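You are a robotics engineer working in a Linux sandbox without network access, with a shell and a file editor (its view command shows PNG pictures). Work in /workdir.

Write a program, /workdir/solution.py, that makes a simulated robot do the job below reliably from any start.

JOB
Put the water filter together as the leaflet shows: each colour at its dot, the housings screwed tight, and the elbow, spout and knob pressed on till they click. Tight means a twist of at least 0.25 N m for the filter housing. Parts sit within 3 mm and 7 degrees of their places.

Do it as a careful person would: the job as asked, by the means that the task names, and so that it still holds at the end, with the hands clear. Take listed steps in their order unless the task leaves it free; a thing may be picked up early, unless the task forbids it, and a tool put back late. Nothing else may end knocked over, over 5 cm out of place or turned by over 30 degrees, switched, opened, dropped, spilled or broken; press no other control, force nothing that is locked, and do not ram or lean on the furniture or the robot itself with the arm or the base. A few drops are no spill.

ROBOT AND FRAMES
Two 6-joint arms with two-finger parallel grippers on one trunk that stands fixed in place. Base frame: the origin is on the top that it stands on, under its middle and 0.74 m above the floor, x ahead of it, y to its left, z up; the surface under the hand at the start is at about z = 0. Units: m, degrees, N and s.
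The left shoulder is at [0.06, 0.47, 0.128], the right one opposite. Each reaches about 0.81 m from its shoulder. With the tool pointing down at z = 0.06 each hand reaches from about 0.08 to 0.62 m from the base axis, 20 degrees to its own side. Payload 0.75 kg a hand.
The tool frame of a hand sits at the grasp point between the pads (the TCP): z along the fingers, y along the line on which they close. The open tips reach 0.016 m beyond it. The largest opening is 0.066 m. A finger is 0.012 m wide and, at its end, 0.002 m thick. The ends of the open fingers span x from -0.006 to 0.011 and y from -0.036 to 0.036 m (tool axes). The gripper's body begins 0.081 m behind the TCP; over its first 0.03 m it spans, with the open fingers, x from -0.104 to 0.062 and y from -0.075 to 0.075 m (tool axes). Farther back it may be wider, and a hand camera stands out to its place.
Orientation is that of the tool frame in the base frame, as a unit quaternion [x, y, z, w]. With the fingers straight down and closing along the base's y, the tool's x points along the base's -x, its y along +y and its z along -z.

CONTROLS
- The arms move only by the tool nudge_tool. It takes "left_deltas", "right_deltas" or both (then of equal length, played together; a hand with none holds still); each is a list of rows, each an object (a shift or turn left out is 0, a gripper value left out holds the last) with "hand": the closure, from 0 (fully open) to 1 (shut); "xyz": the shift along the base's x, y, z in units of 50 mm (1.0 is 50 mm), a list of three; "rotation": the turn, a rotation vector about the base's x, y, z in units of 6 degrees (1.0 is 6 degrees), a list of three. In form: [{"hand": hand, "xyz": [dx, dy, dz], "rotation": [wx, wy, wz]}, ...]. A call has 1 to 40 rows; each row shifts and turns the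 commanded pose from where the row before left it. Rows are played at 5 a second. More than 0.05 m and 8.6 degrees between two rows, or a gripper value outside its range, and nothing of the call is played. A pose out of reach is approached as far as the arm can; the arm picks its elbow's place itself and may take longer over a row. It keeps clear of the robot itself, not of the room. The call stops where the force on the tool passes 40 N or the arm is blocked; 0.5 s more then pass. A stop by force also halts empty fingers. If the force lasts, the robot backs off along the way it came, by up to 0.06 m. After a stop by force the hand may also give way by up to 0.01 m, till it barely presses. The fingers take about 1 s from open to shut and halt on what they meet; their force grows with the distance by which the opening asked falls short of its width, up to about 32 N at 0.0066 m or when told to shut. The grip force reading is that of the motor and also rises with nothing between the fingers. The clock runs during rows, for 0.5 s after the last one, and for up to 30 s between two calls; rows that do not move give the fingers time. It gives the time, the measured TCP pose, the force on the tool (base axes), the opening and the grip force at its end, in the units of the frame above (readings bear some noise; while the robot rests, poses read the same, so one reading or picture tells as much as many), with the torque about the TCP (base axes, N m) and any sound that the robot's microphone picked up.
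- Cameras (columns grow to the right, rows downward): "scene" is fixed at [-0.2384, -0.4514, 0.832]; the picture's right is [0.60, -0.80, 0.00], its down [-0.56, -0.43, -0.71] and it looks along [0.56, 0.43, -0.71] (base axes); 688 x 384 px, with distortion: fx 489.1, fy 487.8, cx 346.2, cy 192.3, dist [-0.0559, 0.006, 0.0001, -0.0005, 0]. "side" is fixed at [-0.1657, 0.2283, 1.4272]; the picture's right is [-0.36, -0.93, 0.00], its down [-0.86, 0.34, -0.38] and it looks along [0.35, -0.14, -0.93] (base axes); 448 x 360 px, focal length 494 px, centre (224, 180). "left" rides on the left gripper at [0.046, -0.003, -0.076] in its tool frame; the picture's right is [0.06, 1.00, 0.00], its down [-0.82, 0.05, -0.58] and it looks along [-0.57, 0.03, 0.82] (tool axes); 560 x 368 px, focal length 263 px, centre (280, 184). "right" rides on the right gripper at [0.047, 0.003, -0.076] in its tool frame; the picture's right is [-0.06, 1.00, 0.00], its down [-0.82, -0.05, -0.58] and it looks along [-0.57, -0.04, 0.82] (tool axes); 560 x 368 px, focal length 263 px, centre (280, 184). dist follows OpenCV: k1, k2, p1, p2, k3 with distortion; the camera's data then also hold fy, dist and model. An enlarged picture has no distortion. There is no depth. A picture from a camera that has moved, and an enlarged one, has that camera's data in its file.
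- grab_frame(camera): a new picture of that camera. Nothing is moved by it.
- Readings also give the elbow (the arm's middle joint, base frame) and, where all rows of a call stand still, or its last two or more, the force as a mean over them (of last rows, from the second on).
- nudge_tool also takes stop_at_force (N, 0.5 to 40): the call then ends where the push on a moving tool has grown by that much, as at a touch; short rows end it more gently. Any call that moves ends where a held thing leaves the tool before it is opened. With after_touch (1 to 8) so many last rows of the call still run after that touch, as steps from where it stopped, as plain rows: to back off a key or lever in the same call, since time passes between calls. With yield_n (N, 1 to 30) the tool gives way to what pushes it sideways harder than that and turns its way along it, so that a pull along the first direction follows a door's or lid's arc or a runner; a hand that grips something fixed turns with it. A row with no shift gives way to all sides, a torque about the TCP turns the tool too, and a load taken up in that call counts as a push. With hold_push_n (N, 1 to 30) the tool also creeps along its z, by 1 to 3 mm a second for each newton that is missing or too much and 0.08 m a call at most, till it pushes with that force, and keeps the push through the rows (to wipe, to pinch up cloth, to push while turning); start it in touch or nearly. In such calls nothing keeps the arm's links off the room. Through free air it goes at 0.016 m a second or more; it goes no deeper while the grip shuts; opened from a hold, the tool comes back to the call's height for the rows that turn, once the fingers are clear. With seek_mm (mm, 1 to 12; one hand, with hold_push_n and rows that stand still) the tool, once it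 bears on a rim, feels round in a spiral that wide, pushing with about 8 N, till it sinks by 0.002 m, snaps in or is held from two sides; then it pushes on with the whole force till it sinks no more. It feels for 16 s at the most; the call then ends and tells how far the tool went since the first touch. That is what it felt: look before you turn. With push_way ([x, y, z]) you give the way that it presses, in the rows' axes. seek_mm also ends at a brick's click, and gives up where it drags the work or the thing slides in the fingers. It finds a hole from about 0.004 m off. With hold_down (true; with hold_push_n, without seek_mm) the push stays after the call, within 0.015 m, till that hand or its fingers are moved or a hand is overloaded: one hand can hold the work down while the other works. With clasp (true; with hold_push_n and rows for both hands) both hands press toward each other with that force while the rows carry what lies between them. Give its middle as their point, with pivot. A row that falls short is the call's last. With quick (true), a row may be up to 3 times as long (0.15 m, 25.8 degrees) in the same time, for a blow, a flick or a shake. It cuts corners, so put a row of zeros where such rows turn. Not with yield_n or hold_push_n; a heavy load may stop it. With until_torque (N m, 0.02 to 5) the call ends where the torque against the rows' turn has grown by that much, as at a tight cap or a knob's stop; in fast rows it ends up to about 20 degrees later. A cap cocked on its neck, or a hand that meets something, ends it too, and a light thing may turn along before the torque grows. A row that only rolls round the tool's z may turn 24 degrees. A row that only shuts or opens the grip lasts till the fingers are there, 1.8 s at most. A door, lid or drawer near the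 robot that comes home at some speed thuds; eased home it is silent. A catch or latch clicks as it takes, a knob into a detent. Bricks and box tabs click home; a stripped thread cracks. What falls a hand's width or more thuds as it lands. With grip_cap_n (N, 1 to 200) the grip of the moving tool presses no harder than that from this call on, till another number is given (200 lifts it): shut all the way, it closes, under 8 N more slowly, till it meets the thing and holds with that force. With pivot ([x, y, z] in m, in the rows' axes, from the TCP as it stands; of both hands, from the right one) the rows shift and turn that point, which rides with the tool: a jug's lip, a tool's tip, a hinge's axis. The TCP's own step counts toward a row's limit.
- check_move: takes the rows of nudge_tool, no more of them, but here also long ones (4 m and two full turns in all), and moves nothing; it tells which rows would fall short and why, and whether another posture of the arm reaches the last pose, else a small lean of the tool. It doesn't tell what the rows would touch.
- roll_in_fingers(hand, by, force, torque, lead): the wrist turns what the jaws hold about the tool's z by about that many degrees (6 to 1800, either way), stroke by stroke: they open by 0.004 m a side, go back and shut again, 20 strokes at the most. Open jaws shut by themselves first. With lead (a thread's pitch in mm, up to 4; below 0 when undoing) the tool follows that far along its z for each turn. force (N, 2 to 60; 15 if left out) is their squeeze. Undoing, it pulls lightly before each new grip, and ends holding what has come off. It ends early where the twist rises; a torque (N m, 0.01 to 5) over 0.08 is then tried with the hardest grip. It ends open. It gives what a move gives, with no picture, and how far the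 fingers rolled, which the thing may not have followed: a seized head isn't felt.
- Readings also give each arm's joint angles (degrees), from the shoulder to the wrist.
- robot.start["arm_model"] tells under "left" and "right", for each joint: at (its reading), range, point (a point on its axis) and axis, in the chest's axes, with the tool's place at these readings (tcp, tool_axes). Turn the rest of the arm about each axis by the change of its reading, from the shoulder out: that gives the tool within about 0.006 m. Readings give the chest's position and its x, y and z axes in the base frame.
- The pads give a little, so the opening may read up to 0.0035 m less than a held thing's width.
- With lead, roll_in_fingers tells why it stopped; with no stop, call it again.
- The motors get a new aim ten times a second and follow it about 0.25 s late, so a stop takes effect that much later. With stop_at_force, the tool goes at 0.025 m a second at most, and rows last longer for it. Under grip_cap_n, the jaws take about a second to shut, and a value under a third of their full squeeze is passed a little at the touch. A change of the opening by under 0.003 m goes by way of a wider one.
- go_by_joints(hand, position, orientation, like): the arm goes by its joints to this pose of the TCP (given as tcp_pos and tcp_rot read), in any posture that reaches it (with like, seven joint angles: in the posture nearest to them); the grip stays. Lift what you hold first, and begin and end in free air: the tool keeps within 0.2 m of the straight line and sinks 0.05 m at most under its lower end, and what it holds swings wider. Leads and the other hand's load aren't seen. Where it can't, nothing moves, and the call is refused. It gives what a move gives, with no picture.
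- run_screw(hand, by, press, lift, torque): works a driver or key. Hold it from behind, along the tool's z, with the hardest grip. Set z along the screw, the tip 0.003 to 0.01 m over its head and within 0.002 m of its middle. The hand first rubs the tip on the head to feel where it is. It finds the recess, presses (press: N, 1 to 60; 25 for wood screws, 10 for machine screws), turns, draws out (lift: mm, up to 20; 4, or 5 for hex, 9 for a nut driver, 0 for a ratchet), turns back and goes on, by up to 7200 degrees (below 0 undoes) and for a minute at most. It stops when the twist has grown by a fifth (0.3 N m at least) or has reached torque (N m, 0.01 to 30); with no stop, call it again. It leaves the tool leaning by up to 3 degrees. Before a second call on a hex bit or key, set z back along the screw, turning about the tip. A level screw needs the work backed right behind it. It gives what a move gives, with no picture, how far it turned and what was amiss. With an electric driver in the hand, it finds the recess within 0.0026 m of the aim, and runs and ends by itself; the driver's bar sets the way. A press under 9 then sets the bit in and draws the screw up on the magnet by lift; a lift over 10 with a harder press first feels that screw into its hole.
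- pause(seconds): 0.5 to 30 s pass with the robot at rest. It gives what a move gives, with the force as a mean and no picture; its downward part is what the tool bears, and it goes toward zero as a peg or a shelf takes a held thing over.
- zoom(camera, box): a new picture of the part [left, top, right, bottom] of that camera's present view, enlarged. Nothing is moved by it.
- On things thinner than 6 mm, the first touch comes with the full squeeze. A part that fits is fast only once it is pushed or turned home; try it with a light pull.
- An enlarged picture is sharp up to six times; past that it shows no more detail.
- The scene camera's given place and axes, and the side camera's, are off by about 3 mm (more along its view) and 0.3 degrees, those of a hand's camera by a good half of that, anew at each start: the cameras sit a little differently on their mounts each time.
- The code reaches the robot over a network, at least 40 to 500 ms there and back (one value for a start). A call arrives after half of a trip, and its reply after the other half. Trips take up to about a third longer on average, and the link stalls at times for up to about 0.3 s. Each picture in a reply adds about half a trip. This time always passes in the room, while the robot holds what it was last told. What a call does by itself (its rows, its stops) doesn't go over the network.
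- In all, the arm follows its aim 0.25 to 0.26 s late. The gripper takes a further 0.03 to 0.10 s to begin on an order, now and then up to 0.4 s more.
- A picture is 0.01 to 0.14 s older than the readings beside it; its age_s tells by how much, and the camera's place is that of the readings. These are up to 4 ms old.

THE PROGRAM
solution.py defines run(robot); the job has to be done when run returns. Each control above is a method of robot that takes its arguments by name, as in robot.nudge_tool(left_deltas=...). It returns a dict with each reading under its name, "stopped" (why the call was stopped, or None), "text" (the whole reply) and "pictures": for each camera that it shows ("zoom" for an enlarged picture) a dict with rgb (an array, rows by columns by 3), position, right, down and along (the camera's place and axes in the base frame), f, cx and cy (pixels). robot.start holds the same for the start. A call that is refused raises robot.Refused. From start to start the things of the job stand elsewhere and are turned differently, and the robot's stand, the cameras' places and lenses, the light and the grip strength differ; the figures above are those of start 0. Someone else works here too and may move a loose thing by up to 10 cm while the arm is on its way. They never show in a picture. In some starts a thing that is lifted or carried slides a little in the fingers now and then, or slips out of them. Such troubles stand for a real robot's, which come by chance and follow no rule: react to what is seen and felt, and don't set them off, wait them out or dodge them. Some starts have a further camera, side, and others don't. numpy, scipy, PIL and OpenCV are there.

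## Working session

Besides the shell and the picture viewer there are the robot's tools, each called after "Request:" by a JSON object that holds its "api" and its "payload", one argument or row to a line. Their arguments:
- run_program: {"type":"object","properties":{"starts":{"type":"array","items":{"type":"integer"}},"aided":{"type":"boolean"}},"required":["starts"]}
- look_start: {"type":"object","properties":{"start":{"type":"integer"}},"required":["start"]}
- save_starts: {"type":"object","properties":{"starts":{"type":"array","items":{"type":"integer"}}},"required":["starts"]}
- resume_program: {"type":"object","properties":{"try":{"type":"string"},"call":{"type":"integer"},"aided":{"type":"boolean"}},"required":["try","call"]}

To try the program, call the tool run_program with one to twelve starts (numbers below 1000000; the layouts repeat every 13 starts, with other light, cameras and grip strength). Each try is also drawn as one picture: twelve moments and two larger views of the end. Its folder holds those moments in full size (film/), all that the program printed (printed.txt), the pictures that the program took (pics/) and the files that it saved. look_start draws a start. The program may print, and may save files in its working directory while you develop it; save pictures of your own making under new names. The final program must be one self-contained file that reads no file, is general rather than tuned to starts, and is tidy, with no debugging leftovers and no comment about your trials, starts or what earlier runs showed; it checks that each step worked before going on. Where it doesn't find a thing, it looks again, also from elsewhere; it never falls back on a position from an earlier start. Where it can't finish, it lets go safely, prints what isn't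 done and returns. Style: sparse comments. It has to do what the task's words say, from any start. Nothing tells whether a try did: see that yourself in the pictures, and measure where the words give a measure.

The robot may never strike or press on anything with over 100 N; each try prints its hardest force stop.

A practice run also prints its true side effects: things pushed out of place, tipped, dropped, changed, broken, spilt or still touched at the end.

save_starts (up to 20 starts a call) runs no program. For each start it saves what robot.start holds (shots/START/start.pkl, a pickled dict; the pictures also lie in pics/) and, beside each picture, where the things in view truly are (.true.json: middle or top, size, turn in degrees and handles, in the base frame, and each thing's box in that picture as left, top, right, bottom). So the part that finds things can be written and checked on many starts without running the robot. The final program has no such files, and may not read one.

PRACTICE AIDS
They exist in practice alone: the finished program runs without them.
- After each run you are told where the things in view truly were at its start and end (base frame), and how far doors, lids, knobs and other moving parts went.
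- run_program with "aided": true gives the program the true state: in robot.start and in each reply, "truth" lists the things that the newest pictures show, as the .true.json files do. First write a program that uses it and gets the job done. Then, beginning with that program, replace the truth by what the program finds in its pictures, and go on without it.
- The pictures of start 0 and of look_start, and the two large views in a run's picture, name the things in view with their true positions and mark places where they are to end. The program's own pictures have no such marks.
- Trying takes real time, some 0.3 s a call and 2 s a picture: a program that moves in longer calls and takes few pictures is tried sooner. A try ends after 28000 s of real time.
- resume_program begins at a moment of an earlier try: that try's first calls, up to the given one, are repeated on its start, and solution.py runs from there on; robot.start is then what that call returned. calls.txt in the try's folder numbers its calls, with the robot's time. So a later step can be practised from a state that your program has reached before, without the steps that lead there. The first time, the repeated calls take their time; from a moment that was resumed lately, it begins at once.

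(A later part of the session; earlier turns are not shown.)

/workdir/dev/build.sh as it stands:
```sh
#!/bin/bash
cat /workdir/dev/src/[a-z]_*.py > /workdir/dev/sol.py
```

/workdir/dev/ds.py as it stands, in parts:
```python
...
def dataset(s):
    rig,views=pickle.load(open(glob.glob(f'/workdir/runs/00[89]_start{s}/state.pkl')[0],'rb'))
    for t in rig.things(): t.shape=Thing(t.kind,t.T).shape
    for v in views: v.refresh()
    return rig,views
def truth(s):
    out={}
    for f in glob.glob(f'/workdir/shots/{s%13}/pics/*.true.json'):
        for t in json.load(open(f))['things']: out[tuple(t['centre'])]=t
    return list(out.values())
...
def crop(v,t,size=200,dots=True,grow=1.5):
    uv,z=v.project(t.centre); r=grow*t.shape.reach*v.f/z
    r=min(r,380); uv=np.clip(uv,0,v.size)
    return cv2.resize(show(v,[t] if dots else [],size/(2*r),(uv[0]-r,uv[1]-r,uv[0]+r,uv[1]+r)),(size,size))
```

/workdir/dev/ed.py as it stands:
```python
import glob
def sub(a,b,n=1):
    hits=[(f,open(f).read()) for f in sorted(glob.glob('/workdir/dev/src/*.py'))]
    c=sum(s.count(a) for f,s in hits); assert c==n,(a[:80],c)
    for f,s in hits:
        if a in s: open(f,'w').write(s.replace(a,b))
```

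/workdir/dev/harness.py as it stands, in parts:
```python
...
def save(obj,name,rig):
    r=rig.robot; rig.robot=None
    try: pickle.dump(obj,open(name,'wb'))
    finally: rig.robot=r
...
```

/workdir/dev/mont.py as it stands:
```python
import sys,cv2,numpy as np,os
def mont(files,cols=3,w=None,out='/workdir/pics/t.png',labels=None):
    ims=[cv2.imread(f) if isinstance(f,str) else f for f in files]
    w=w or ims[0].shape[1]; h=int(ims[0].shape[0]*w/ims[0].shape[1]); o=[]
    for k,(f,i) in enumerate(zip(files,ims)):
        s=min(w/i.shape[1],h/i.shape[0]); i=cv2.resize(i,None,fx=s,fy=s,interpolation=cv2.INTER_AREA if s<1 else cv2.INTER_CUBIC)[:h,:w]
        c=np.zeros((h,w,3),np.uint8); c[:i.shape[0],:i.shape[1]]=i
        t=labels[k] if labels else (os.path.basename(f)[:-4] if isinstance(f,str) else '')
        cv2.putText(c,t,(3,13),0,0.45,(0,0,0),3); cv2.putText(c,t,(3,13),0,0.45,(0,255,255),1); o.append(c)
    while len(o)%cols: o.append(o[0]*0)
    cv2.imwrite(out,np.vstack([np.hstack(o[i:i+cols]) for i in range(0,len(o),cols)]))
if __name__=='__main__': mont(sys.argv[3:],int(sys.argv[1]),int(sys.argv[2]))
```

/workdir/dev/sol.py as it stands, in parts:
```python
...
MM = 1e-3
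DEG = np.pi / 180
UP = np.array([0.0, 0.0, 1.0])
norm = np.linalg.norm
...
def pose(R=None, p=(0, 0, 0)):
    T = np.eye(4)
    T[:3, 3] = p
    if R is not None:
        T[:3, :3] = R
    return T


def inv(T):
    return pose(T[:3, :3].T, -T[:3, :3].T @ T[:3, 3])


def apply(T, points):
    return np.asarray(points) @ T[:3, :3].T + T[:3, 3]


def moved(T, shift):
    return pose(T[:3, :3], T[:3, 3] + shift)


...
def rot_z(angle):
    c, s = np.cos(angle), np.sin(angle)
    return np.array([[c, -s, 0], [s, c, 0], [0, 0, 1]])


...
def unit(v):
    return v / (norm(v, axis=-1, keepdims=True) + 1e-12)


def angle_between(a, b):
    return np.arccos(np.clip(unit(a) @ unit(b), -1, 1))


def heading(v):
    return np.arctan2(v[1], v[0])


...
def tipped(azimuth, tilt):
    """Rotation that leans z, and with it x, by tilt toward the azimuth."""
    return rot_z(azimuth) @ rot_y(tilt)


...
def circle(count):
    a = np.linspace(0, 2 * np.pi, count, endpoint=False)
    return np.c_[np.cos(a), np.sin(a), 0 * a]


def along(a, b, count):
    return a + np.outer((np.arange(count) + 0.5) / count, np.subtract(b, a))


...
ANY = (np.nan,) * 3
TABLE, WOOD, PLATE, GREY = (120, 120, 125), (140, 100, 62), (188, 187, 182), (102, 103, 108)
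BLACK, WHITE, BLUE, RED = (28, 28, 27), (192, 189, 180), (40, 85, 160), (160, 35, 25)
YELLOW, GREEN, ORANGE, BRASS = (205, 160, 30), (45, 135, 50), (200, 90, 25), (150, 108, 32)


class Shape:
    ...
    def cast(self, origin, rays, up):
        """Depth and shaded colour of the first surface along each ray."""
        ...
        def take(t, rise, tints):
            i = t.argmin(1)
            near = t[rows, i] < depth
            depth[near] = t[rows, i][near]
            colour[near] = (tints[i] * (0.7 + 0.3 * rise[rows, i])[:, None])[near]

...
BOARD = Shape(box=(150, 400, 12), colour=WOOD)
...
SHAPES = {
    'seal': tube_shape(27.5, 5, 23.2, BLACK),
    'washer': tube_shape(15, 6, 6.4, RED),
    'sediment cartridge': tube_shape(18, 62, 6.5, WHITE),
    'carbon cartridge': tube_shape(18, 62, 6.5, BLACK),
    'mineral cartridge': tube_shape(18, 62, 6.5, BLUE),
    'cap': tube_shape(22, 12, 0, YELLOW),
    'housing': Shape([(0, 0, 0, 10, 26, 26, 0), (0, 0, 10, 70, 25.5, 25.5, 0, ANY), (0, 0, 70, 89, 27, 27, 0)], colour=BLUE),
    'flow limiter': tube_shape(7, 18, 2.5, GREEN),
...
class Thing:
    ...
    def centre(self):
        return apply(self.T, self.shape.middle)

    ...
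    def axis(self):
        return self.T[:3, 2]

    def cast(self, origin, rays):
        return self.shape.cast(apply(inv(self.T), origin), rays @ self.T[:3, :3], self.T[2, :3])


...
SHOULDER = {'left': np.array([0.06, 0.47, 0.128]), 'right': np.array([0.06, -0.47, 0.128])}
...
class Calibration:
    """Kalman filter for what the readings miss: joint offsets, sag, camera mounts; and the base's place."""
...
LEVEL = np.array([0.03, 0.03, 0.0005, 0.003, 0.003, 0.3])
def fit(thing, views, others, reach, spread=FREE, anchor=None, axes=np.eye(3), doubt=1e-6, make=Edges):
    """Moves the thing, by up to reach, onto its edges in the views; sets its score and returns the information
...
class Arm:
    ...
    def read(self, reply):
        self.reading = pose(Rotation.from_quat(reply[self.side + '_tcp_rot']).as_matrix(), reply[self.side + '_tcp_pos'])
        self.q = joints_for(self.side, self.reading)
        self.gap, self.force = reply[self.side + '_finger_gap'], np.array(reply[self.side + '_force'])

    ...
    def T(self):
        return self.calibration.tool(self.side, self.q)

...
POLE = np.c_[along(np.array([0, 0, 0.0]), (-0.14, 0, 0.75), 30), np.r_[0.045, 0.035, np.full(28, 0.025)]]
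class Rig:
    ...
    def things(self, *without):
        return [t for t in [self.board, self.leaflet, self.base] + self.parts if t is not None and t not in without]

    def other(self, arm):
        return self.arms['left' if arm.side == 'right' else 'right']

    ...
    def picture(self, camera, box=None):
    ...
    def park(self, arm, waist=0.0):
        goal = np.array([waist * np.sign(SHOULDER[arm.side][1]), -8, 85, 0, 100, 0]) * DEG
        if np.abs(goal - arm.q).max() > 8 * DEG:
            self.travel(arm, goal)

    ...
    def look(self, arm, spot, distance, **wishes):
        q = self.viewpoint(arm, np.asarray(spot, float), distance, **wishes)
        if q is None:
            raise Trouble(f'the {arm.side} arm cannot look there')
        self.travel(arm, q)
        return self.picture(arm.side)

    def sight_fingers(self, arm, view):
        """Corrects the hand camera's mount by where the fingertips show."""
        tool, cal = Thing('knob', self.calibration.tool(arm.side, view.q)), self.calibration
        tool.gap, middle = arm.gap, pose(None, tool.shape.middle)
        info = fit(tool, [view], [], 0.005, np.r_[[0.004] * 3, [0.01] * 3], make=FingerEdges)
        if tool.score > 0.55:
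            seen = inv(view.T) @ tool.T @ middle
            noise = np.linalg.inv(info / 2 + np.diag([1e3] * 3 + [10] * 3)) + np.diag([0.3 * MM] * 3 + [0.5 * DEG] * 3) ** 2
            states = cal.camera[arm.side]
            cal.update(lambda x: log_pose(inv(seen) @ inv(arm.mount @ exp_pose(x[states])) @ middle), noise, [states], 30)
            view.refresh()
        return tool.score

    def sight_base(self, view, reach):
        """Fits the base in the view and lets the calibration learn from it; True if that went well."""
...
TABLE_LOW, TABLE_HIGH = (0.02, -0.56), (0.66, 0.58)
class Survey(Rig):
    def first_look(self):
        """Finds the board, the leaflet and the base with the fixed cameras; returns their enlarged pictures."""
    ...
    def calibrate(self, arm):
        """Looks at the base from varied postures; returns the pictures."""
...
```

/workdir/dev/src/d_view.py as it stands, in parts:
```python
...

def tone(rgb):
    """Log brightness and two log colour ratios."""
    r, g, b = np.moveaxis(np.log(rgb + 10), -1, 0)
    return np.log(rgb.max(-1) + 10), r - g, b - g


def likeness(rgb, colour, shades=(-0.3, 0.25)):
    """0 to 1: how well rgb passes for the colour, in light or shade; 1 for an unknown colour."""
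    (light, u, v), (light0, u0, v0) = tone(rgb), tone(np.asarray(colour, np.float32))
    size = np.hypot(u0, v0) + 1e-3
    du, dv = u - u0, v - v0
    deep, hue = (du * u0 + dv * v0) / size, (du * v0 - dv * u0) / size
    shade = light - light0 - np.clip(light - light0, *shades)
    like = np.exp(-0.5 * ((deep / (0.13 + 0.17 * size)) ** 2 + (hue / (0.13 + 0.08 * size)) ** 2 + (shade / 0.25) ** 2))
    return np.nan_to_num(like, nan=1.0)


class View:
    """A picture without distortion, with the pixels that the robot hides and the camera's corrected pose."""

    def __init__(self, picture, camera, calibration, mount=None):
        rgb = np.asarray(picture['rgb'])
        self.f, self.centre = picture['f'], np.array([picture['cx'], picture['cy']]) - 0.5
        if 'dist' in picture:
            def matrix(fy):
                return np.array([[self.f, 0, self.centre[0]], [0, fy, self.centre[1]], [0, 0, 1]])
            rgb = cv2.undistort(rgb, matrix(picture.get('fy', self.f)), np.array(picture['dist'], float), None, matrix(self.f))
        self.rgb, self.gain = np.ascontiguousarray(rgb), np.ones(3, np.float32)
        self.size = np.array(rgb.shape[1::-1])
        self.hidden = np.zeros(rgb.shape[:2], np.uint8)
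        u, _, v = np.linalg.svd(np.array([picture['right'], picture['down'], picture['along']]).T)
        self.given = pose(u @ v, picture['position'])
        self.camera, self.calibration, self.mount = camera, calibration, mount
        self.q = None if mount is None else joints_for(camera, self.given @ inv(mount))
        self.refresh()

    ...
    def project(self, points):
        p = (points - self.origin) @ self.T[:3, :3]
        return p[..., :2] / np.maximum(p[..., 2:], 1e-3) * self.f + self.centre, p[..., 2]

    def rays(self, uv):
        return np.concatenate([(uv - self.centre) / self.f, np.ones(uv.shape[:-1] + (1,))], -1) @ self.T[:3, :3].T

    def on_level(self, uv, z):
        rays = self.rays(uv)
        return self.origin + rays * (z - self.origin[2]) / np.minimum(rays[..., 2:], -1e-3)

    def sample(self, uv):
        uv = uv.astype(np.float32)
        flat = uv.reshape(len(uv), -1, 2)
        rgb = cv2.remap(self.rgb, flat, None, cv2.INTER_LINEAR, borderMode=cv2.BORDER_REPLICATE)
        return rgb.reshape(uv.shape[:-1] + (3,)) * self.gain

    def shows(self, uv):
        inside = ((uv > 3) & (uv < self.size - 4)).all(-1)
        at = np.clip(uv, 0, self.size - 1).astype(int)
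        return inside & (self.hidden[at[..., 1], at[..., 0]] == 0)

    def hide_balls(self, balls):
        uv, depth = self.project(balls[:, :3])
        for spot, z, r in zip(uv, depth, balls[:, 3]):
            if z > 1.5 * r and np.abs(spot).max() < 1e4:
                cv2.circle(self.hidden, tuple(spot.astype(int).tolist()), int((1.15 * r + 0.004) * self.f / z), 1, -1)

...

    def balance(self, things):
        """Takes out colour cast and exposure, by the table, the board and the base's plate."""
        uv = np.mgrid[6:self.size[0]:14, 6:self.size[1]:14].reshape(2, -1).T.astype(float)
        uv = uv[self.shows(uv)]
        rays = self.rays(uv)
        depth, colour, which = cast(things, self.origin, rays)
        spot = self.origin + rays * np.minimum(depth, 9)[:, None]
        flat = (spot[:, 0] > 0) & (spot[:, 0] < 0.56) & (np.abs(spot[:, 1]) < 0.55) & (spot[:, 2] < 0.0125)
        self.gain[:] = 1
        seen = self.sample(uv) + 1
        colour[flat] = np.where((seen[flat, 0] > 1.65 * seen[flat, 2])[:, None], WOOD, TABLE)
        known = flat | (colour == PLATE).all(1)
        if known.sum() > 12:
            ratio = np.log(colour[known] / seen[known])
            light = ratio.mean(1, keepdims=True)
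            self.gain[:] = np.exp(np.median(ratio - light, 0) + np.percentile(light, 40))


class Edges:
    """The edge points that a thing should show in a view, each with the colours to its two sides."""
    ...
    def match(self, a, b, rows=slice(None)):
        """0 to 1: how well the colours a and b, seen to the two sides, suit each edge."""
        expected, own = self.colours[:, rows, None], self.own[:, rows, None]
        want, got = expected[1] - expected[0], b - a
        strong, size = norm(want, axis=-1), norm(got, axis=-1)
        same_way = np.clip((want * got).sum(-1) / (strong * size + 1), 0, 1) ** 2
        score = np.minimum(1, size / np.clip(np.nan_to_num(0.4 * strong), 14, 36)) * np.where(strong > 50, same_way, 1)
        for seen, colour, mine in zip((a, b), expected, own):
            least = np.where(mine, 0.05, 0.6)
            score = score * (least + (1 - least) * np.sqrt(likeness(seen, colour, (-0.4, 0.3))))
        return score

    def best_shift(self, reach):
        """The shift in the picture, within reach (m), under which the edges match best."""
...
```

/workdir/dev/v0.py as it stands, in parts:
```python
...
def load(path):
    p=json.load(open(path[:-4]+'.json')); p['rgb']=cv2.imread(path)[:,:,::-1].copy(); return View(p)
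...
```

View /workdir/pics/t.png

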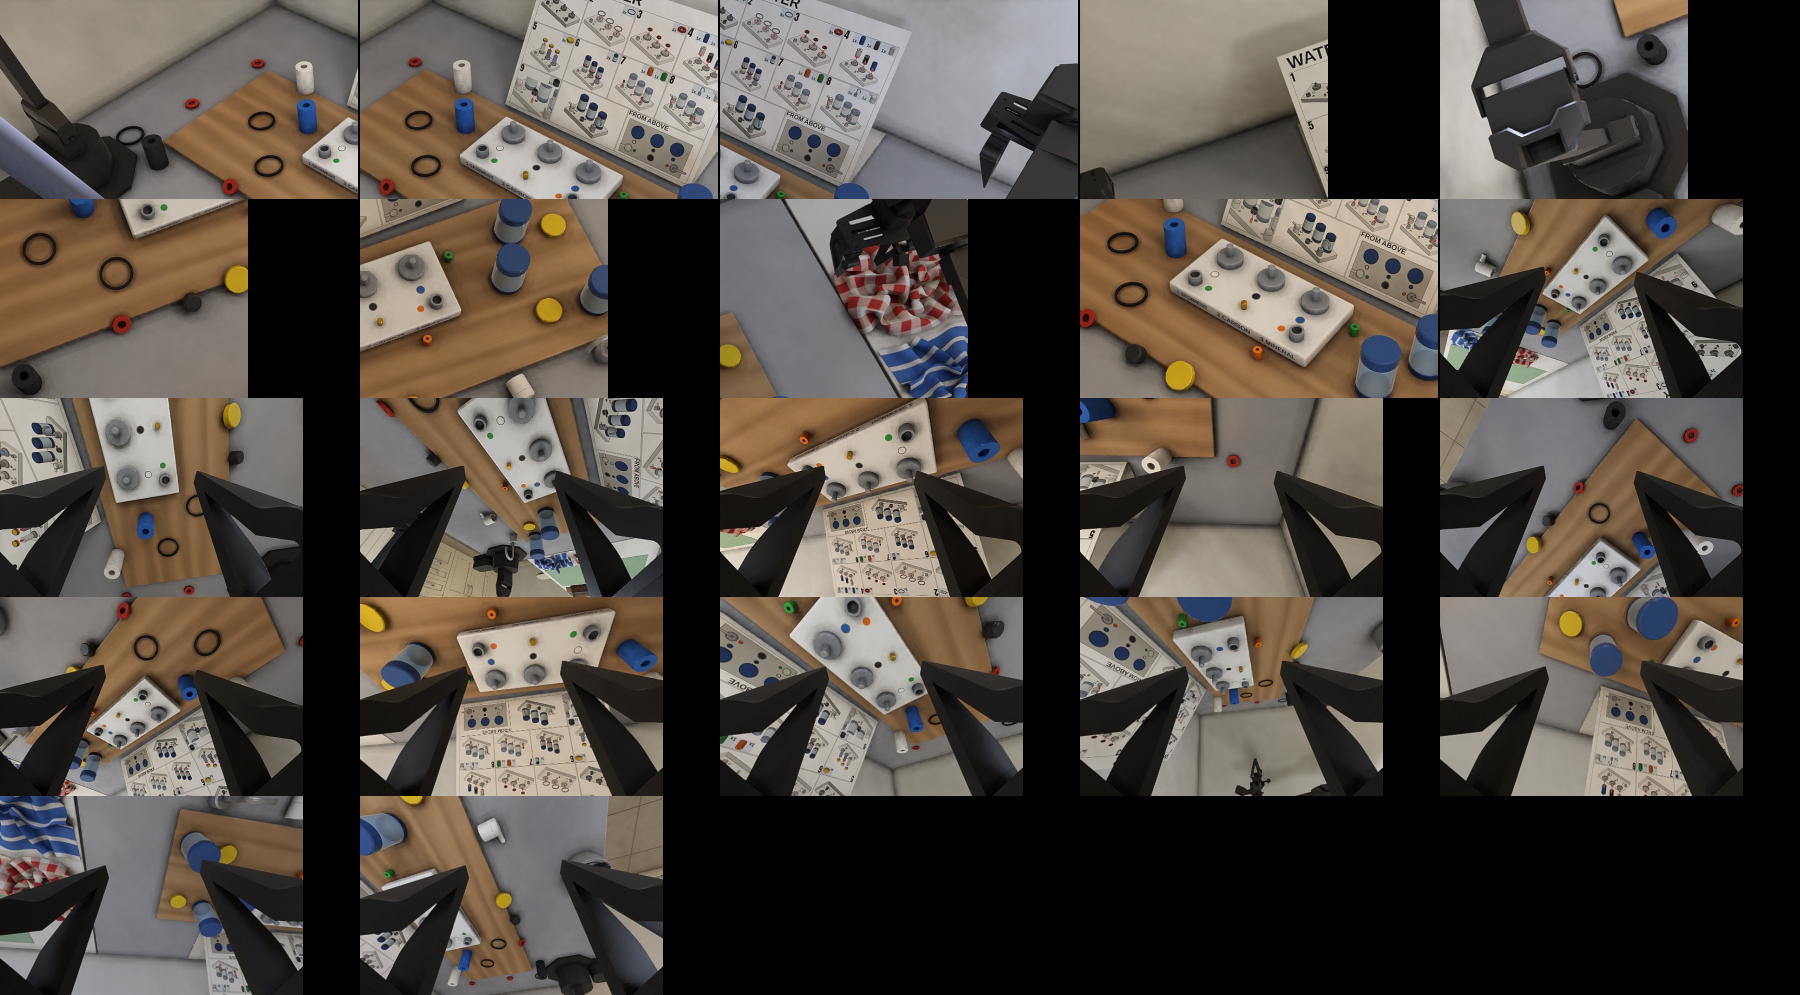

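```bash
cd /workdir/dev; python3 - <<'EOF'
from ed import sub
sub("""POLE = np.c_[along(np.array([0, 0, 0.0]), (-0.14, 0, 0.75), 30), np.r_[0.045, 0.035, np.full(28, 0.025)]]
""","""STAND = np.vstack([np.c_[along(np.zeros(3), (-0.14, 0, 0.75), 30), np.r_[0.045, 0.035, np.full(28, 0.025)]]]
                  + [np.c_[p * [1, 1, 0] + z * UP + r * circle(12), np.full(12, size)] for p in SHOULDER.values()
                     for z, r, size in ((0.01, 0.08, 0.016), (0.03, 0.04, 0.028), (0.08, 0.025, 0.03), (0.15, 0.015, 0.035))])
""")
sub("view.hide_balls(POLE)","view.hide_balls(STAND)")
EOF
cat > src/g_find2.py <<'EOF'
def ground(board, points):
    """The height of the table or the board under the points."""
    return BOARD.height * (np.abs(apply(inv(board.T), points)[..., :2]) < BOARD.box[:2]).all(-1)


def resting(kind, R, spot, level):
    """A part turned by R, its middle over the spot and its lowest point at that level."""
    shape = SHAPES[kind]
    low = ((shape.hull - shape.middle) @ R[2]).min()
    return Thing(kind, pose(R, np.r_[spot[:2], level - low] - R @ shape.middle))


def rest_poses(kind, spot, board):
    """The ways in which a part may rest about that spot: standing, leaning on the board's edge or lying."""
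    shape = SHAPES[kind]
    around = np.unique(ground(board, spot + 0.015 * circle(8)))
    twists = [rot_z(a * DEG) for a in range(0, 360, 24 if len(shape.tube) else 360)]
    options = [resting(kind, R, spot, level) for level in around for R in twists]
    local = apply(inv(board.T), spot)[:2]
    for i in (0, 1):
        beyond = np.abs(local) - BOARD.box[:2]
        if -0.012 < beyond[i] < shape.radius + 0.008 and beyond[1 - i] < shape.radius:
            out = heading(board.T[:3, i] * np.sign(local[i]))
            tilts = (14, 28, 44) if shape.height < 1.5 * shape.radius else (25,)
            options += [resting(kind, tipped(out, tilt * DEG) @ R, spot, 0) for tilt in tilts for R in twists[::2]]
    if shape.height > shape.radius:
        ends = 360 if len(shape.tube) or kind == 'housing' else 180
        rolls = [rot_z(a * DEG) for a in ((-80, 80) if len(shape.tube) else (0,))]
        options += [resting(kind, tipped(a * DEG, np.pi / 2) @ R, spot, level)
                    for a in range(0, ends, 20) for R in rolls for level in around]
    return options


def best_views(views, spot, size, count):
    """The views that show the spot best, from directions that differ."""
    ranked = []
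    for view in views:
        uv, depth = view.project(spot + size * np.r_[circle(8), [UP, 0 * UP]])
        share = view.shows(uv).mean()
        if share > 0.5 and depth[0] > 0.04:
            ranked.append([share ** 3 * min(view.f / depth[0], 1600), unit(view.origin - spot), view])
    chosen = []
    while ranked and len(chosen) < count:
        ranked.sort(key=lambda entry: entry[0])
        _, way, view = ranked.pop()
        chosen.append(view)
        for entry in ranked:
            entry[0] *= min(1, 0.05 + angle_between(way, entry[1]) / (25 * DEG))
    return chosen


def likely_spots(kind, views, things, board, low, high, count):
    """Spots where the views agree on a patch of the part's colour (or, for chrome, of sharp lines) and size."""
    shape = SHAPES[kind]
    cell = np.clip(shape.reach / 4, 0.003, 0.006)
    grid = np.moveaxis(np.mgrid[low[0]:high[0]:cell, low[1]:high[1]:cell, 0:0:1j][..., 0], 0, -1)
    grid[..., 2] = ground(board, grid) + (shape.height + min(shape.height, 2 * shape.radius)) / 4
    points, half = grid.reshape(-1, 3), 0.85 * np.hypot(shape.radius, shape.height / 3)
    total, weight = np.zeros(len(points)), np.zeros(len(points))
    for view in views:
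        uv, depth = view.project(points)
        rows = np.flatnonzero(view.shows(uv) & (depth > 0.05) & (view.f / depth > 450))
        if not len(rows):
            continue
        free = 1 - view.covered(things)
        sums = cv2.integral(np.dstack([view.evidence(shape.colour) * free, free]).astype(np.float32))
        boxes = []
        for size in (half, 1.3 * half + 0.008):
            r = (size * view.f / depth[rows])[:, None]
            (x0, y0), (x1, y1) = (np.clip(uv[rows] + 1 + s * r, 0, view.size).astype(int).T for s in (-1, 1))
            boxes.append((sums[y1, x1] - sums[y0, x1] - sums[y1, x0] + sums[y0, x0]) / (4 * r * r))
        inner, rim = boxes[0], boxes[1] - boxes[0] * (half / size) ** 2
        seen = np.clip(inner[:, 1], 0, 1) ** 3
        contrast = inner[:, 0] / (inner[:, 1] + 0.05) - rim[:, 0] / (rim[:, 1] + 0.05)
        total[rows] += seen * np.sqrt(np.maximum(contrast, 0))
        weight[rows] += seen
    votes = cv2.GaussianBlur((total / (weight + 0.5)).reshape(grid.shape[:2]), (3, 3), 0).ravel()
    spots = []
    while len(spots) < count and votes.max() > 0.1:
        spots.append(points[votes.argmax()])
        votes[norm(points - spots[-1], axis=1) < 1.3 * half] = 0
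    return spots


def examine(kind, spot, views, things, board, doubt):
    """The pose of a part of that kind near the spot that suits the views best."""
    shape = SHAPES[kind]
    views = best_views(views, spot, shape.radius, 4)
    options = rest_poses(kind, spot, board)
    for option in options:
        shifts = []
        for view in views[:2]:
            edges = Edges(view, option, things)
            if len(edges) > 12:
                shift, score = edges.best_shift(0.004 + 0.3 * shape.reach)
                shifts.append((score, view.on_level(view.project(option.centre)[0] + shift, option.centre[2]) - option.centre))
        if shifts:
            option.score = sum(score for score, _ in shifts)
            option.T = moved(option.T, max(shifts, key=lambda s: s[0])[1])
    options = sorted(options, key=lambda t: -t.score)[:3]
    for option in options:
        upright = option.axis[2] > 0.999
        spread = [0.02, 0.02] + ([0.001, 0.01, 0.01] if upright else [0.003, 0.1, 0.1]) + [0.3]
        fit(option, views, things, 0.002 + 0.12 * shape.reach, spread, doubt=doubt)
        option.score += 0.02 * upright
    return max(options, key=lambda t: t.score)


def overlap(a, b):
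    """Whether two parts would stand in each other."""
    def core(t):
        return t.centre + np.outer((-1, 0, 1), t.axis) * max(t.shape.height / 2 - t.shape.radius, 0)
    return norm(core(a)[:, None] - core(b), axis=2).min() < 0.7 * (a.shape.radius + b.shape.radius)


def find_parts(kind, count, views, things, board, low, high, doubt=1.5 * MM):
    found = []
    loose = [t for t in things if t.kind in SHAPES]
    for spot in likely_spots(kind, views, things, board, low, high, count + 3):
        if sum(t.score > 0.62 for t in found) >= count:
            break
        part = examine(kind, spot, views, things + found, board, doubt)
        if part.score > 0.3 and not any(overlap(part, t) for t in loose + found if t.score > part.score or t in loose):
            found = [t for t in found if not overlap(part, t)] + [part]
    return sorted(found, key=lambda t: -t.score)[:count]


EOF
python3 - <<'EOF'
from ed import sub
sub("""    def balance(self, things):""","""    def covered(self, things):
        \"\"\"1 where the robot, a known thing or an edge of the board is.\"\"\"
        mask = self.hidden.copy()
        for thing in things:
            uv, depth = self.project(apply(thing.T, thing.shape.hull))
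            if thing.kind != 'board' and depth.max() > 0.03 and (depth.min() > 0.01 or thing.kind == 'leaflet'):
                hull = cv2.convexHull(np.clip(uv, -2e4, 2e4).astype(np.int32))
                cv2.fillConvexPoly(mask, hull, 1)
                cv2.polylines(mask, [hull], True, 1, int(min(0.006 * self.f / depth.mean(), 12)) + 2)
        return mask

    def evidence(self, colour):
        \"\"\"0 to 1 for each pixel: its likeness to the colour, or without one, how sharp a grey line it lies on.\"\"\"
        key = str(colour)
        if key not in self.maps:
            if np.isnan(colour[0]):
                light = np.log(cv2.GaussianBlur(self.rgb.max(2), (0, 0), 0.8) * self.gain.mean() + 10)
                lines = np.abs(light - cv2.GaussianBlur(light, (0, 0), 2)) / 0.06 - 0.3
                self.maps[key] = (255 * np.clip(lines, 0, 1)).astype(np.uint8)
            else:
                small = cv2.resize(self.rgb, None, fx=0.5, fy=0.5, interpolation=cv2.INTER_AREA) * self.gain
                like = likeness(small, colour, (-0.1, 0.5) if colour.min() > 150 else (-0.6, 0.2))
                self.maps[key] = cv2.resize((255 * like).astype(np.uint8), tuple(self.size.tolist()))
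        return self.maps[key] / np.float32(255)

    def balance(self, things):""")
sub("        self.hidden = np.zeros(rgb.shape[:2], np.uint8)\n","        self.hidden, self.maps = np.zeros(rgb.shape[:2], np.uint8), {}\n")
sub("1 where the robot, a known thing or an edge of the board is.","1 where the robot or a known thing is.")
EOF
mv src/g_find2.py src/g_parts.py; ./build.sh
cat > t4.py <<'EOF'
from ds import *
import sys
WANT={'housing':3,'cap':3,'mineral cartridge':1,'washer':3,'flow limiter':1,'check valve':1,'carbon cartridge':1,'seal':3,'knob':1,'sediment cartridge':1,'elbow':1,'spout':1}
only=sys.argv[2].split(',') if len(sys.argv)>2 else None
for s in eval(sys.argv[1]):
    rig,views=dataset(s); t0=time.time(); tr=truth(s)
    if only: views=[v for v in views if v.camera in only]
    for v in views: v.maps={}; v.hide_balls(STAND)
    fit(rig.board,views,[rig.base,rig.leaflet],0.008,LEVEL,doubt=0.002)
    out=[]
    for k,n in WANT.items():
        f=find_parts(k,n,views,rig.things(),rig.board,TABLE_LOW,TABLE_HIGH); rig.parts+=f
        for t in f:
            c=[x for x in tr if k in x['name'] and norm(np.array(x['centre'])-t.centre)<.03]
            tilt=round(angle_between(t.axis,UP)/DEG)
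            if c:
                e=norm(np.array(c[0]['centre'])-t.centre)*1e3; bad=e>8 or abs(min(tilt,180-tilt)-min(c[0]['tilt'],180-c[0]['tilt']))>8 or t.score<.5
                out.append(f"{k[:4]}:{t.score:.2f}"+(f"!e{e:.0f},t{tilt}/{c[0]['tilt']}" if bad else ''))
            else: out.append(f"{k[:4]}:{t.score:.2f}?"+(f't{tilt}' if tilt>2 else ''))
        if len(f)<n: out.append(f'MISSING-{k}')
    print(s,rig.board.T[:2,3],round(time.time()-t0),'s',*out,flush=True)
    for v in views: v.maps={}
    pickle.dump((rig,views),open(f'/tmp/found{s}.pkl','wb'))
EOF
(python3 t4.py "[0,1,2]" & python3 t4.py "[4,5,12]"; wait)
```

```text
4 [0.317 0.015] 15 s hous:0.38?t91 MISSING-housing cap:0.46!e2,t0/0 cap:0.38!e4,t27/29 MISSING-cap mine:0.49!e8,t90/90 wash:0.38!e7,t0/0 MISSING-washer MISSING-flow limiter chec:0.57 carb:0.71 seal:0.66 seal:0.59 MISSING-seal knob:0.67? sedi:0.70 elbo:0.33? spou:0.37?t92
0 [0.367 0.02 ] 16 s MISSING-housing cap:0.41!e4,t0/0 cap:0.40!e3,t31/33 MISSING-cap mine:0.50!e4,t1/0 wash:0.50!e4,t0/0 wash:0.49!e3,t0/0 wash:0.33!e4,t44/44 flow:0.56 chec:0.52 carb:0.84 seal:0.80 seal:0.39? MISSING-seal knob:0.49? sedi:0.72 elbo:0.58?t93 spou:0.44?
5 [0.365 0.013] 16 s hous:0.42?t94 MISSING-housing cap:0.44!e2,t29/30 cap:0.39!e1,t0/0 cap:0.30!e5,t0/0 mine:0.62 wash:0.50!e4,t0/0 wash:0.40!e2,t0/0 wash:0.39!e2,t0/0 flow:0.37!e3,t91/90 chec:0.48!e1,t0/0 carb:0.75 seal:0.76 seal:0.74 seal:0.59 knob:0.71?t91 sedi:0.72 elbo:0.45? spou:0.47?
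1 [0.368 0.018] 16 s hous:0.34? MISSING-housing cap:0.56 cap:0.38!e3,t0/0 cap:0.32!e2,t0/0 mine:0.60 wash:0.48!e3,t0/0 wash:0.43!e4,t0/0 wash:0.35!e4,t0/0 flow:0.49!e3,t0/0 chec:0.52 carb:0.76 seal:0.89 MISSING-seal knob:0.58?t89 sedi:0.69 elbo:0.49? spou:0.36?t90
12 [0.316 0.018] 16 s hous:0.34?t93 hous:0.33?t93 hous:0.32? cap:0.50 cap:0.50 cap:0.44!e6,t19/21 mine:0.50!e2,t0/0 wash:0.38!e2,t0/0 wash:0.37!e3,t0/0 wash:0.31!e4,t0/0 flow:0.46!e1,t0/0 chec:0.42!e1,t0/0 carb:0.75 seal:0.67 seal:0.38? MISSING-seal knob:0.54?t88 sedi:0.72 elbo:0.42? spou:0.44?t90
2 [0.314 0.013] 15 s hous:0.35? hous:0.32? MISSING-housing cap:0.43!e3,t14/19 cap:0.40!e3,t0/0 cap:0.39!e4,t25/29 MISSING-mineral cartridge wash:0.48!e3,t0/0 wash:0.46? wash:0.35!e3,t0/0 flow:0.54 chec:0.59 carb:0.80 MISSING-seal knob:0.62?t90 sedi:0.64 elbo:0.57? spou:0.45?
```

```bash
cd /workdir/dev; cat > t5.py <<'EOF'
from ds import *
import collections
C=collections.defaultdict(list)
for s in range(13):
    rig,views=dataset(s)
    for t in truth(s):
        k=[k for k in SHAPES if k in t['name'] and not(k=='housing' and 'seal' in t['name'])]
        if not k or t['tilt']: continue
        k=k[0]; sh=SHAPES[k]; c=np.array(t['centre'])
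        th=Thing(k,pose(None,c-sh.middle)); vs=best_views(views,c,sh.radius,4)
        fit(th,vs,rig.things(),.006,LEVEL,doubt=.002)
        for e in th.edges:
            v=e.view; off=(e.uv-v.project(apply(th.T,e.points))[0]).mean(0)
            z0,z1,r,b=sh.cones[-1,[2,3,4,6]]
            top=apply(th.T,circle(12)*((r+b)/2 if b else r*.6)+UP*z1); a=heading(v.origin-c)
            side=apply(th.T,np.array([rot_z(a+d)[:,0]*r+UP*(z0+z1)/2 for d in np.linspace(-1,1,9)]))
            for n,P in (('top',top),('side',side)):
                if n=='side' and ((z1-z0)*e.scale*norm(unit(v.origin-c)[:2])<6): continue
                uv=v.project(P)[0]+off; ok=v.shows(uv)
                if ok.sum()>5: C[k,n].append(np.median(v.sample(uv[ok]),0))
    for v in views:
        uv=np.mgrid[6:v.size[0]:30,6:v.size[1]:30].reshape(2,-1).T.astype(float); uv=uv[v.shows(uv)]; rays=v.rays(uv); d,c,w=cast(rig.things(),v.origin,rays); P=v.origin+rays*np.minimum(d,9)[:,None]
        for n,col in (('table',TABLE),('wood',WOOD),('plate',PLATE),('grey',GREY)):
            m=(np.abs(c-col).sum(1)<1)&(P[:,0]>.02)&(P[:,0]<.65)&(np.abs(P[:,1])<.55)
            if m.sum()>3: C[n,''].append(np.median(v.sample(uv[m]),0))
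for k in sorted(C):
    a=np.array(C[k]); T=np.array(tone(a)).T; print(k,len(a),np.median(a,0).round(),'L',np.percentile(T[:,0],[5,50,95]).round(2),'u',np.percentile(T[:,1],[5,50,95]).round(2),'v',np.percentile(T[:,2],[5,50,95]).round(2))
EOF
python3 t5.py; cat > t6.py <<'EOF'
from ds import *
import sys
ims=[];lab=[]
for s in eval(sys.argv[1]):
    rig,views=pickle.load(open(f'/tmp/found{s}.pkl','rb'))
    for t in rig.parts:
        if any(k in t.kind for k in sys.argv[2].split(',')):
            for e in t.edges[:int(sys.argv[3])]: ims.append(crop(e.view,t,200)); lab.append(f'{s} {t.kind[:5]} {e.hits/len(e):.2f} {e.view.camera}')
mont(ims[:54],9,200,labels=lab)
EOF
python3 t6.py "[1,12]" hous,elb,spou,knob,cap,mine 3
```

```text
('cap', 'side') 42 [79. 61. 15.] L [4.23 4.48 4.97] u [0.14 0.23 0.36] v [-1.42 -1.04 -0.73]
('cap', 'top') 116 [178. 152.  37.] L [5.09 5.24 5.35] u [0.1  0.13 0.2 ] v [-1.39 -1.25 -0.99]
('carbon cartridge', 'side') 40 [29. 28. 28.] L [3.4  3.68 3.9 ] u [-0.05  0.02  0.08] v [-0.05  0.02  0.08]
('carbon cartridge', 'top') 40 [37. 36. 36.] L [3.73 3.85 3.97] u [-0.01  0.02  0.07] v [-0.07  0.01  0.05]
('check valve', 'side') 35 [97. 42. 14.] L [4.26 4.67 4.96] u [0.59 0.69 0.79] v [-1.04 -0.79 -0.51]
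('check valve', 'top') 44 [181. 101.  33.] L [5.12 5.25 5.38] u [0.45 0.56 0.65] v [-1.09 -0.93 -0.68]
('flow limiter', 'side') 35 [28. 63. 24.] L [3.82 4.28 4.65] u [-0.86 -0.66 -0.22] v [-0.84 -0.71 -0.45]
('flow limiter', 'top') 47 [ 55. 131.  58.] L [4.83 4.95 5.02] u [-0.87 -0.78 -0.43] v [-0.82 -0.7  -0.46]
('grey', '') 124 [110. 109. 110.] L [4.69 4.82 4.91] u [-0.02 -0.01  0.06] v [-0.08  0.02  0.06]
('housing', 'side') 48 [40. 55. 84.] L [4.26 4.55 4.82] u [-0.39 -0.22 -0.07] v [0.25 0.4  0.53]
('housing', 'top') 48 [ 49.  70. 112.] L [4.67 4.8  4.94] u [-0.38 -0.31 -0.21] v [0.3  0.41 0.49]
('mineral cartridge', 'side') 48 [ 31.  62. 115.] L [4.41 4.83 5.15] u [-0.63 -0.55 -0.41] v [0.46 0.56 0.64]
('mineral cartridge', 'top') 45 [ 41.  82. 144.] L [4.91 5.03 5.13] u [-0.64 -0.59 -0.51] v [0.42 0.53 0.59]
('plate', '') 419 [180. 176. 169.] L [5.12 5.25 5.36] u [-0.01  0.01  0.08] v [-0.13 -0.03  0.02]
('seal', 'top') 112 [30. 26. 22.] L [3.5  3.69 4.42] u [0.02 0.1  0.26] v [-0.3  -0.12  0.02]
('sediment cartridge', 'side') 52 [163. 157. 145.] L [4.79 5.16 5.32] u [0.   0.04 0.1 ] v [-0.19 -0.07  0.  ]
('sediment cartridge', 'top') 50 [193. 188. 176.] L [5.2  5.32 5.43] u [-0.    0.03  0.09] v [-0.14 -0.06  0.01]
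('table', '') 688 [118. 117. 119.] L [4.66 4.88 4.99] u [-0.01  0.01  0.09] v [-0.1   0.02  0.06]
('washer', 'top') 135 [140.  43.  32.] L [4.76 5.01 5.12] u [0.79 1.05 1.16] v [-0.32 -0.23 -0.05]
('wood', '') 656 [125.  97.  69.] L [4.78 4.9  5.  ] u [0.17 0.23 0.3 ] v [-0.4  -0.29 -0.19]
```

View /workdir/pics/t.png

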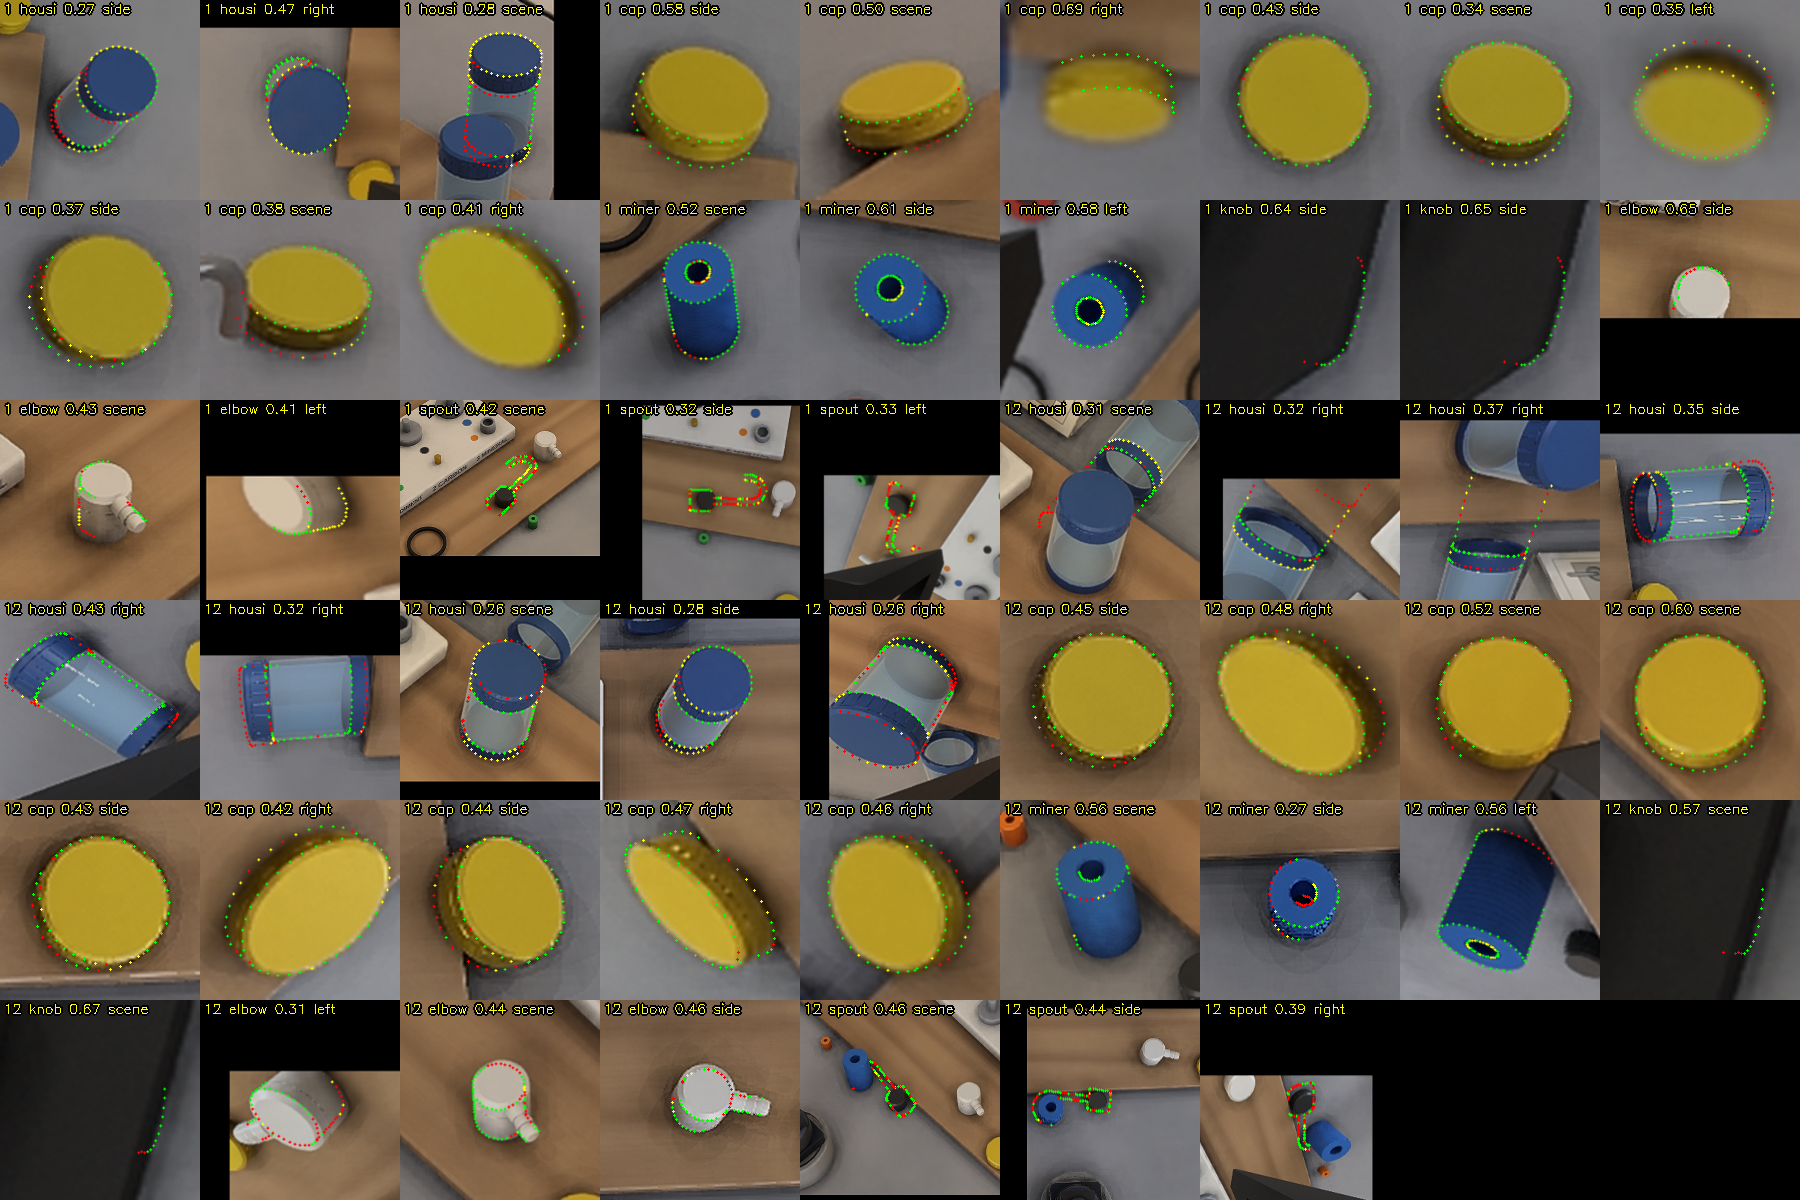

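```bash
cd /workdir/dev; python3 - <<'EOF'
from ed import sub
sub("""TABLE, WOOD, PLATE, GREY = (120, 120, 125), (140, 100, 62), (188, 187, 182), (102, 103, 108)
BLACK, WHITE, BLUE, RED = (28, 28, 27), (192, 189, 180), (40, 85, 160), (160, 35, 25)
YELLOW, GREEN, ORANGE, BRASS = (205, 160, 30), (45, 135, 50), (200, 90, 25), (150, 108, 32)
""","""TABLE, WOOD, PLATE, GREY = (120, 120, 122), (128, 99, 70), (184, 181, 174), (112, 112, 113)
BLACK, WHITE, BLUE, NAVY, RED = (36, 35, 34), (200, 195, 184), (42, 84, 150), (52, 74, 118), (142, 42, 32)
YELLOW, GREEN, ORANGE, BRASS = (182, 151, 37), (55, 133, 56), (183, 94, 31), (150, 112, 36)
""")
sub("(0, 0, 70, 89, 27, 27, 0)], colour=BLUE)","(0, 0, 70, 89, 27, 27, 0)], colour=NAVY)")
sub("(0.7 + 0.3 * rise[rows, i])","(0.64 + 0.36 * rise[rows, i])")
s=open('src/d_view.py').read()
a=s.index('def tone'); b=s.index('class View')
s=s[:a]+'''def likeness(rgb, colour, shades=(-0.3, 0.25)):
    """0 to 1: how well rgb passes for the colour, within that range of log brightness; 1 for an unknown colour."""
    colour = np.asarray(colour, np.float32)
    light = np.log((rgb.max(-1) + 8) / (colour.max(-1) + 8))
    shade = np.clip(light, *shades)
    r, g, b = np.moveaxis(np.log(rgb + 10), -1, 0)
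    r0, g0, b0 = np.moveaxis(np.log(colour * np.exp(shade)[..., None] + 10), -1, 0)
    u, v = r0 - g0 + 1e-3, b0 - g0
    du, dv, size = r - g - u, b - g - v, np.hypot(u, v)
    deep, hue = (du * u + dv * v) / size, (du * v - dv * u) / size
    like = np.exp(-0.5 * ((deep / (0.13 + 0.14 * size)) ** 2 + (hue / (0.13 + 0.06 * size)) ** 2 + ((light - shade) / 0.22) ** 2))
    return np.nan_to_num(like, nan=1.0)


'''+s[b:]
open('src/d_view.py','w').write(s)
sub("likeness(seen, colour, (-0.4, 0.3))","likeness(seen, colour, (-0.6, 0.35))")
sub("""        colour[flat] = np.where((seen[flat, 0] > 1.65 * seen[flat, 2])[:, None], WOOD, TABLE)
        known = flat | (colour == PLATE).all(1)
        if known.sum() > 12:
            ratio""","""        known = flat | (norm(colour - PLATE, axis=1) < 1)
        for _ in range(2 * (known.sum() > 12)):
            warm = seen[flat, 0] * self.gain[0] > 1.42 * seen[flat, 2] * self.gain[2]
            colour[flat] = np.where(warm[:, None], WOOD, TABLE)
            ratio""")
sub("for z, r, size in ((0.01, 0.08, 0.016), (0.03, 0.04, 0.028), (0.08, 0.025, 0.03), (0.15, 0.015, 0.035))])",
    "for z, r, size in ((0.01, 0.08, 0.02), (0.03, 0.04, 0.028), (0.08, 0.025, 0.03), (0.15, 0.015, 0.035))]\n                  + [np.c_[along(p * [1, 1, 0.3], p * [1, 1, 0.3] - [0.21, 0, 0], 5), np.full(5, 0.06)] for p in SHOULDER.values()])")
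sub("circle(12), np.full(12, size)]","circle(16), np.full(16, size)]")
sub("""    def sight_fingers(""","""    def enlarged(self, view, spot, size):
        \"\"\"A new picture from the same camera of what lies within size of the spot.\"\"\"
        uv, depth = view.project(spot)
        box = view.size * np.clip(2 * size * view.f / depth / view.size[1], 1 / 6, 0.95)
        corner = np.clip(uv - box / 2, 0, view.size - box)
        return self.picture(view.camera, np.r_[corner, corner + box])

    def sight_fingers(""")
EOF
./build.sh; python3 - <<'EOF'
from ds import *
rig,views=dataset(1)
v=View(pickle.load(open('../shots/1/start.pkl','rb'))['pictures']['side'],'side',Calibration())
for n,uv,z in (('elbow',(707-450,172),.035),('spout',(770-450,173),.035),('knob',(668-450,174),.025),('h2',(776-450,143),.1),('h3',(812-450,130),.09)): print(n,v.on_level(np.array(uv)*448/450,z))
EOF
```

```text
elbow [ 0.273 -0.132  0.035]
spout [ 0.302 -0.316  0.035]
knob [ 0.25  -0.019  0.025]
h2 [ 0.374 -0.309  0.1  ]
h3 [ 0.435 -0.409  0.09 ]
```

```bash
cd /workdir/dev; cat > ../solution.py <<'EOF'
import sys; sys.path.insert(0,'/workdir/dev')
from sol import *
import harness
@harness.logged
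def run(robot):
    rig=Survey(robot); cal=rig.calibration
    views=rig.first_look(); shots={}
    T={'right':[('elbow',(.275,-.133,.03),.045),('spout',(.304,-.315,.075),.08),('spoutfoot',(.304,-.315,.03),.04),('knob',(.251,-.02,.021),.028),('housing',(.45,-.175,.057),.065),('cap',(.122,-.162,.006),.033),('check valve',(.235,-.239,.021),.022),('port',(.363,-.085,.046),.03),('boss',(.436,-.07,.052),.04)],
       'left':[('seal',(.261,.208,.015),.04),('washer',(.416,.292,.015),.026),('mineral cartridge',(.17,.209,.031),.048),('sediment cartridge',(.502,.307,.043),.048),('stem',(.363,.015,.046),.022),('base',(.405,.015,.04),.15)]}
    for arm in rig.arms.values():
        views+=rig.calibrate(arm)
        for name,spot,size in T[arm.side]:
            for turn,pitch,dist in ((0,-12,.26),(55,20,.3),(-55,20,.3),(0,45,.34)):
                try: v=rig.look(arm,spot,dist,turn=turn,pitch=pitch,below=20)
                except Trouble as e: print(name,e); continue
                z=rig.enlarged(v,np.array(spot),size); z.gain=v.gain.copy(); shots.setdefault(name,[]).append(z)
                if name=='base': rig.sight_base(v,.005)
        rig.park(arm)
    harness.save((rig,views,shots),'state.pkl',rig)
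    return len(views),robot.clock,cal.x[cal.base]
EOF
```

```text
(no output)
```

Request:
{"api": "run_program", "payload": {
  "starts": [1]
}}

```text
start 1: the program ran to its end; ended at 234 s after 240 calls; force stops 0; side effects: none; picture: runs/010_start1/film.png
truly, at the start (base frame, m): filter base middle [0.405, 0.015, 0.043], turned -90.0 degrees; housing seal middle [0.157, 0.114, 0.003], turned 165.0 degrees; cartridge washer middle [0.493, 0.211, 0.015], turned 81.0 degrees; sediment cartridge middle [0.502, 0.307, 0.043], turned -86.0 degrees; cartridge cap middle [0.122, -0.162, 0.006], turned 111.0 degrees; housing seal middle [0.261, 0.208, 0.015], turned -63.0 degrees; cartridge washer middle [0.416, 0.292, 0.015], turned -12.0 degrees; carbon cartridge middle [0.43, 0.396, 0.043], turned -85.0 degrees; cartridge cap middle [0.346, -0.473, 0.006], turned 174.0 degrees; housing seal middle [0.274, 0.11, 0.015], turned -153.0 degrees; cartridge washer middle [0.102, 0.226, 0.003], turned 176.0 degrees; mineral cartridge middle [0.17, 0.209, 0.031], turned -23.0 degrees; cartridge cap middle [0.529, -0.349, 0.013], turned 129.0 degrees; flow limiter middle [0.202, -0.027, 0.009], turned -26.0 degrees; check valve middle [0.235, -0.239, 0.021], turned -54.0 degrees; filter housing middle [0.45, -0.175, 0.057], turned -90.0 degrees
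truly, at the end (base frame, m): filter base middle [0.405, 0.015, 0.043], turned -90.0 degrees; housing seal middle [0.157, 0.114, 0.003], turned 165.0 degrees; cartridge washer middle [0.493, 0.211, 0.015], turned 81.0 degrees; sediment cartridge middle [0.502, 0.307, 0.043], turned -86.0 degrees; cartridge cap middle [0.122, -0.162, 0.006], turned 111.0 degrees; housing seal middle [0.261, 0.208, 0.015], turned -63.0 degrees; cartridge washer middle [0.416, 0.292, 0.015], turned -12.0 degrees; carbon cartridge middle [0.43, 0.396, 0.043], turned -85.0 degrees; cartridge cap middle [0.346, -0.473, 0.006], turned 174.0 degrees; housing seal middle [0.274, 0.11, 0.015], turned -153.0 degrees; cartridge washer middle [0.102, 0.226, 0.003], turned 176.0 degrees; mineral cartridge middle [0.17, 0.209, 0.031], turned -23.0 degrees; cartridge cap middle [0.529, -0.349, 0.013], turned 129.0 degrees; flow limiter middle [0.202, -0.027, 0.009], turned -26.0 degrees; check valve middle [0.235, -0.239, 0.021], turned -54.0 degrees; filter housing middle [0.45, -0.175, 0.057], turned -90.0 degrees
(41, 233.9, array([ 0.407,  0.016, -1.576])) cpu 9
```

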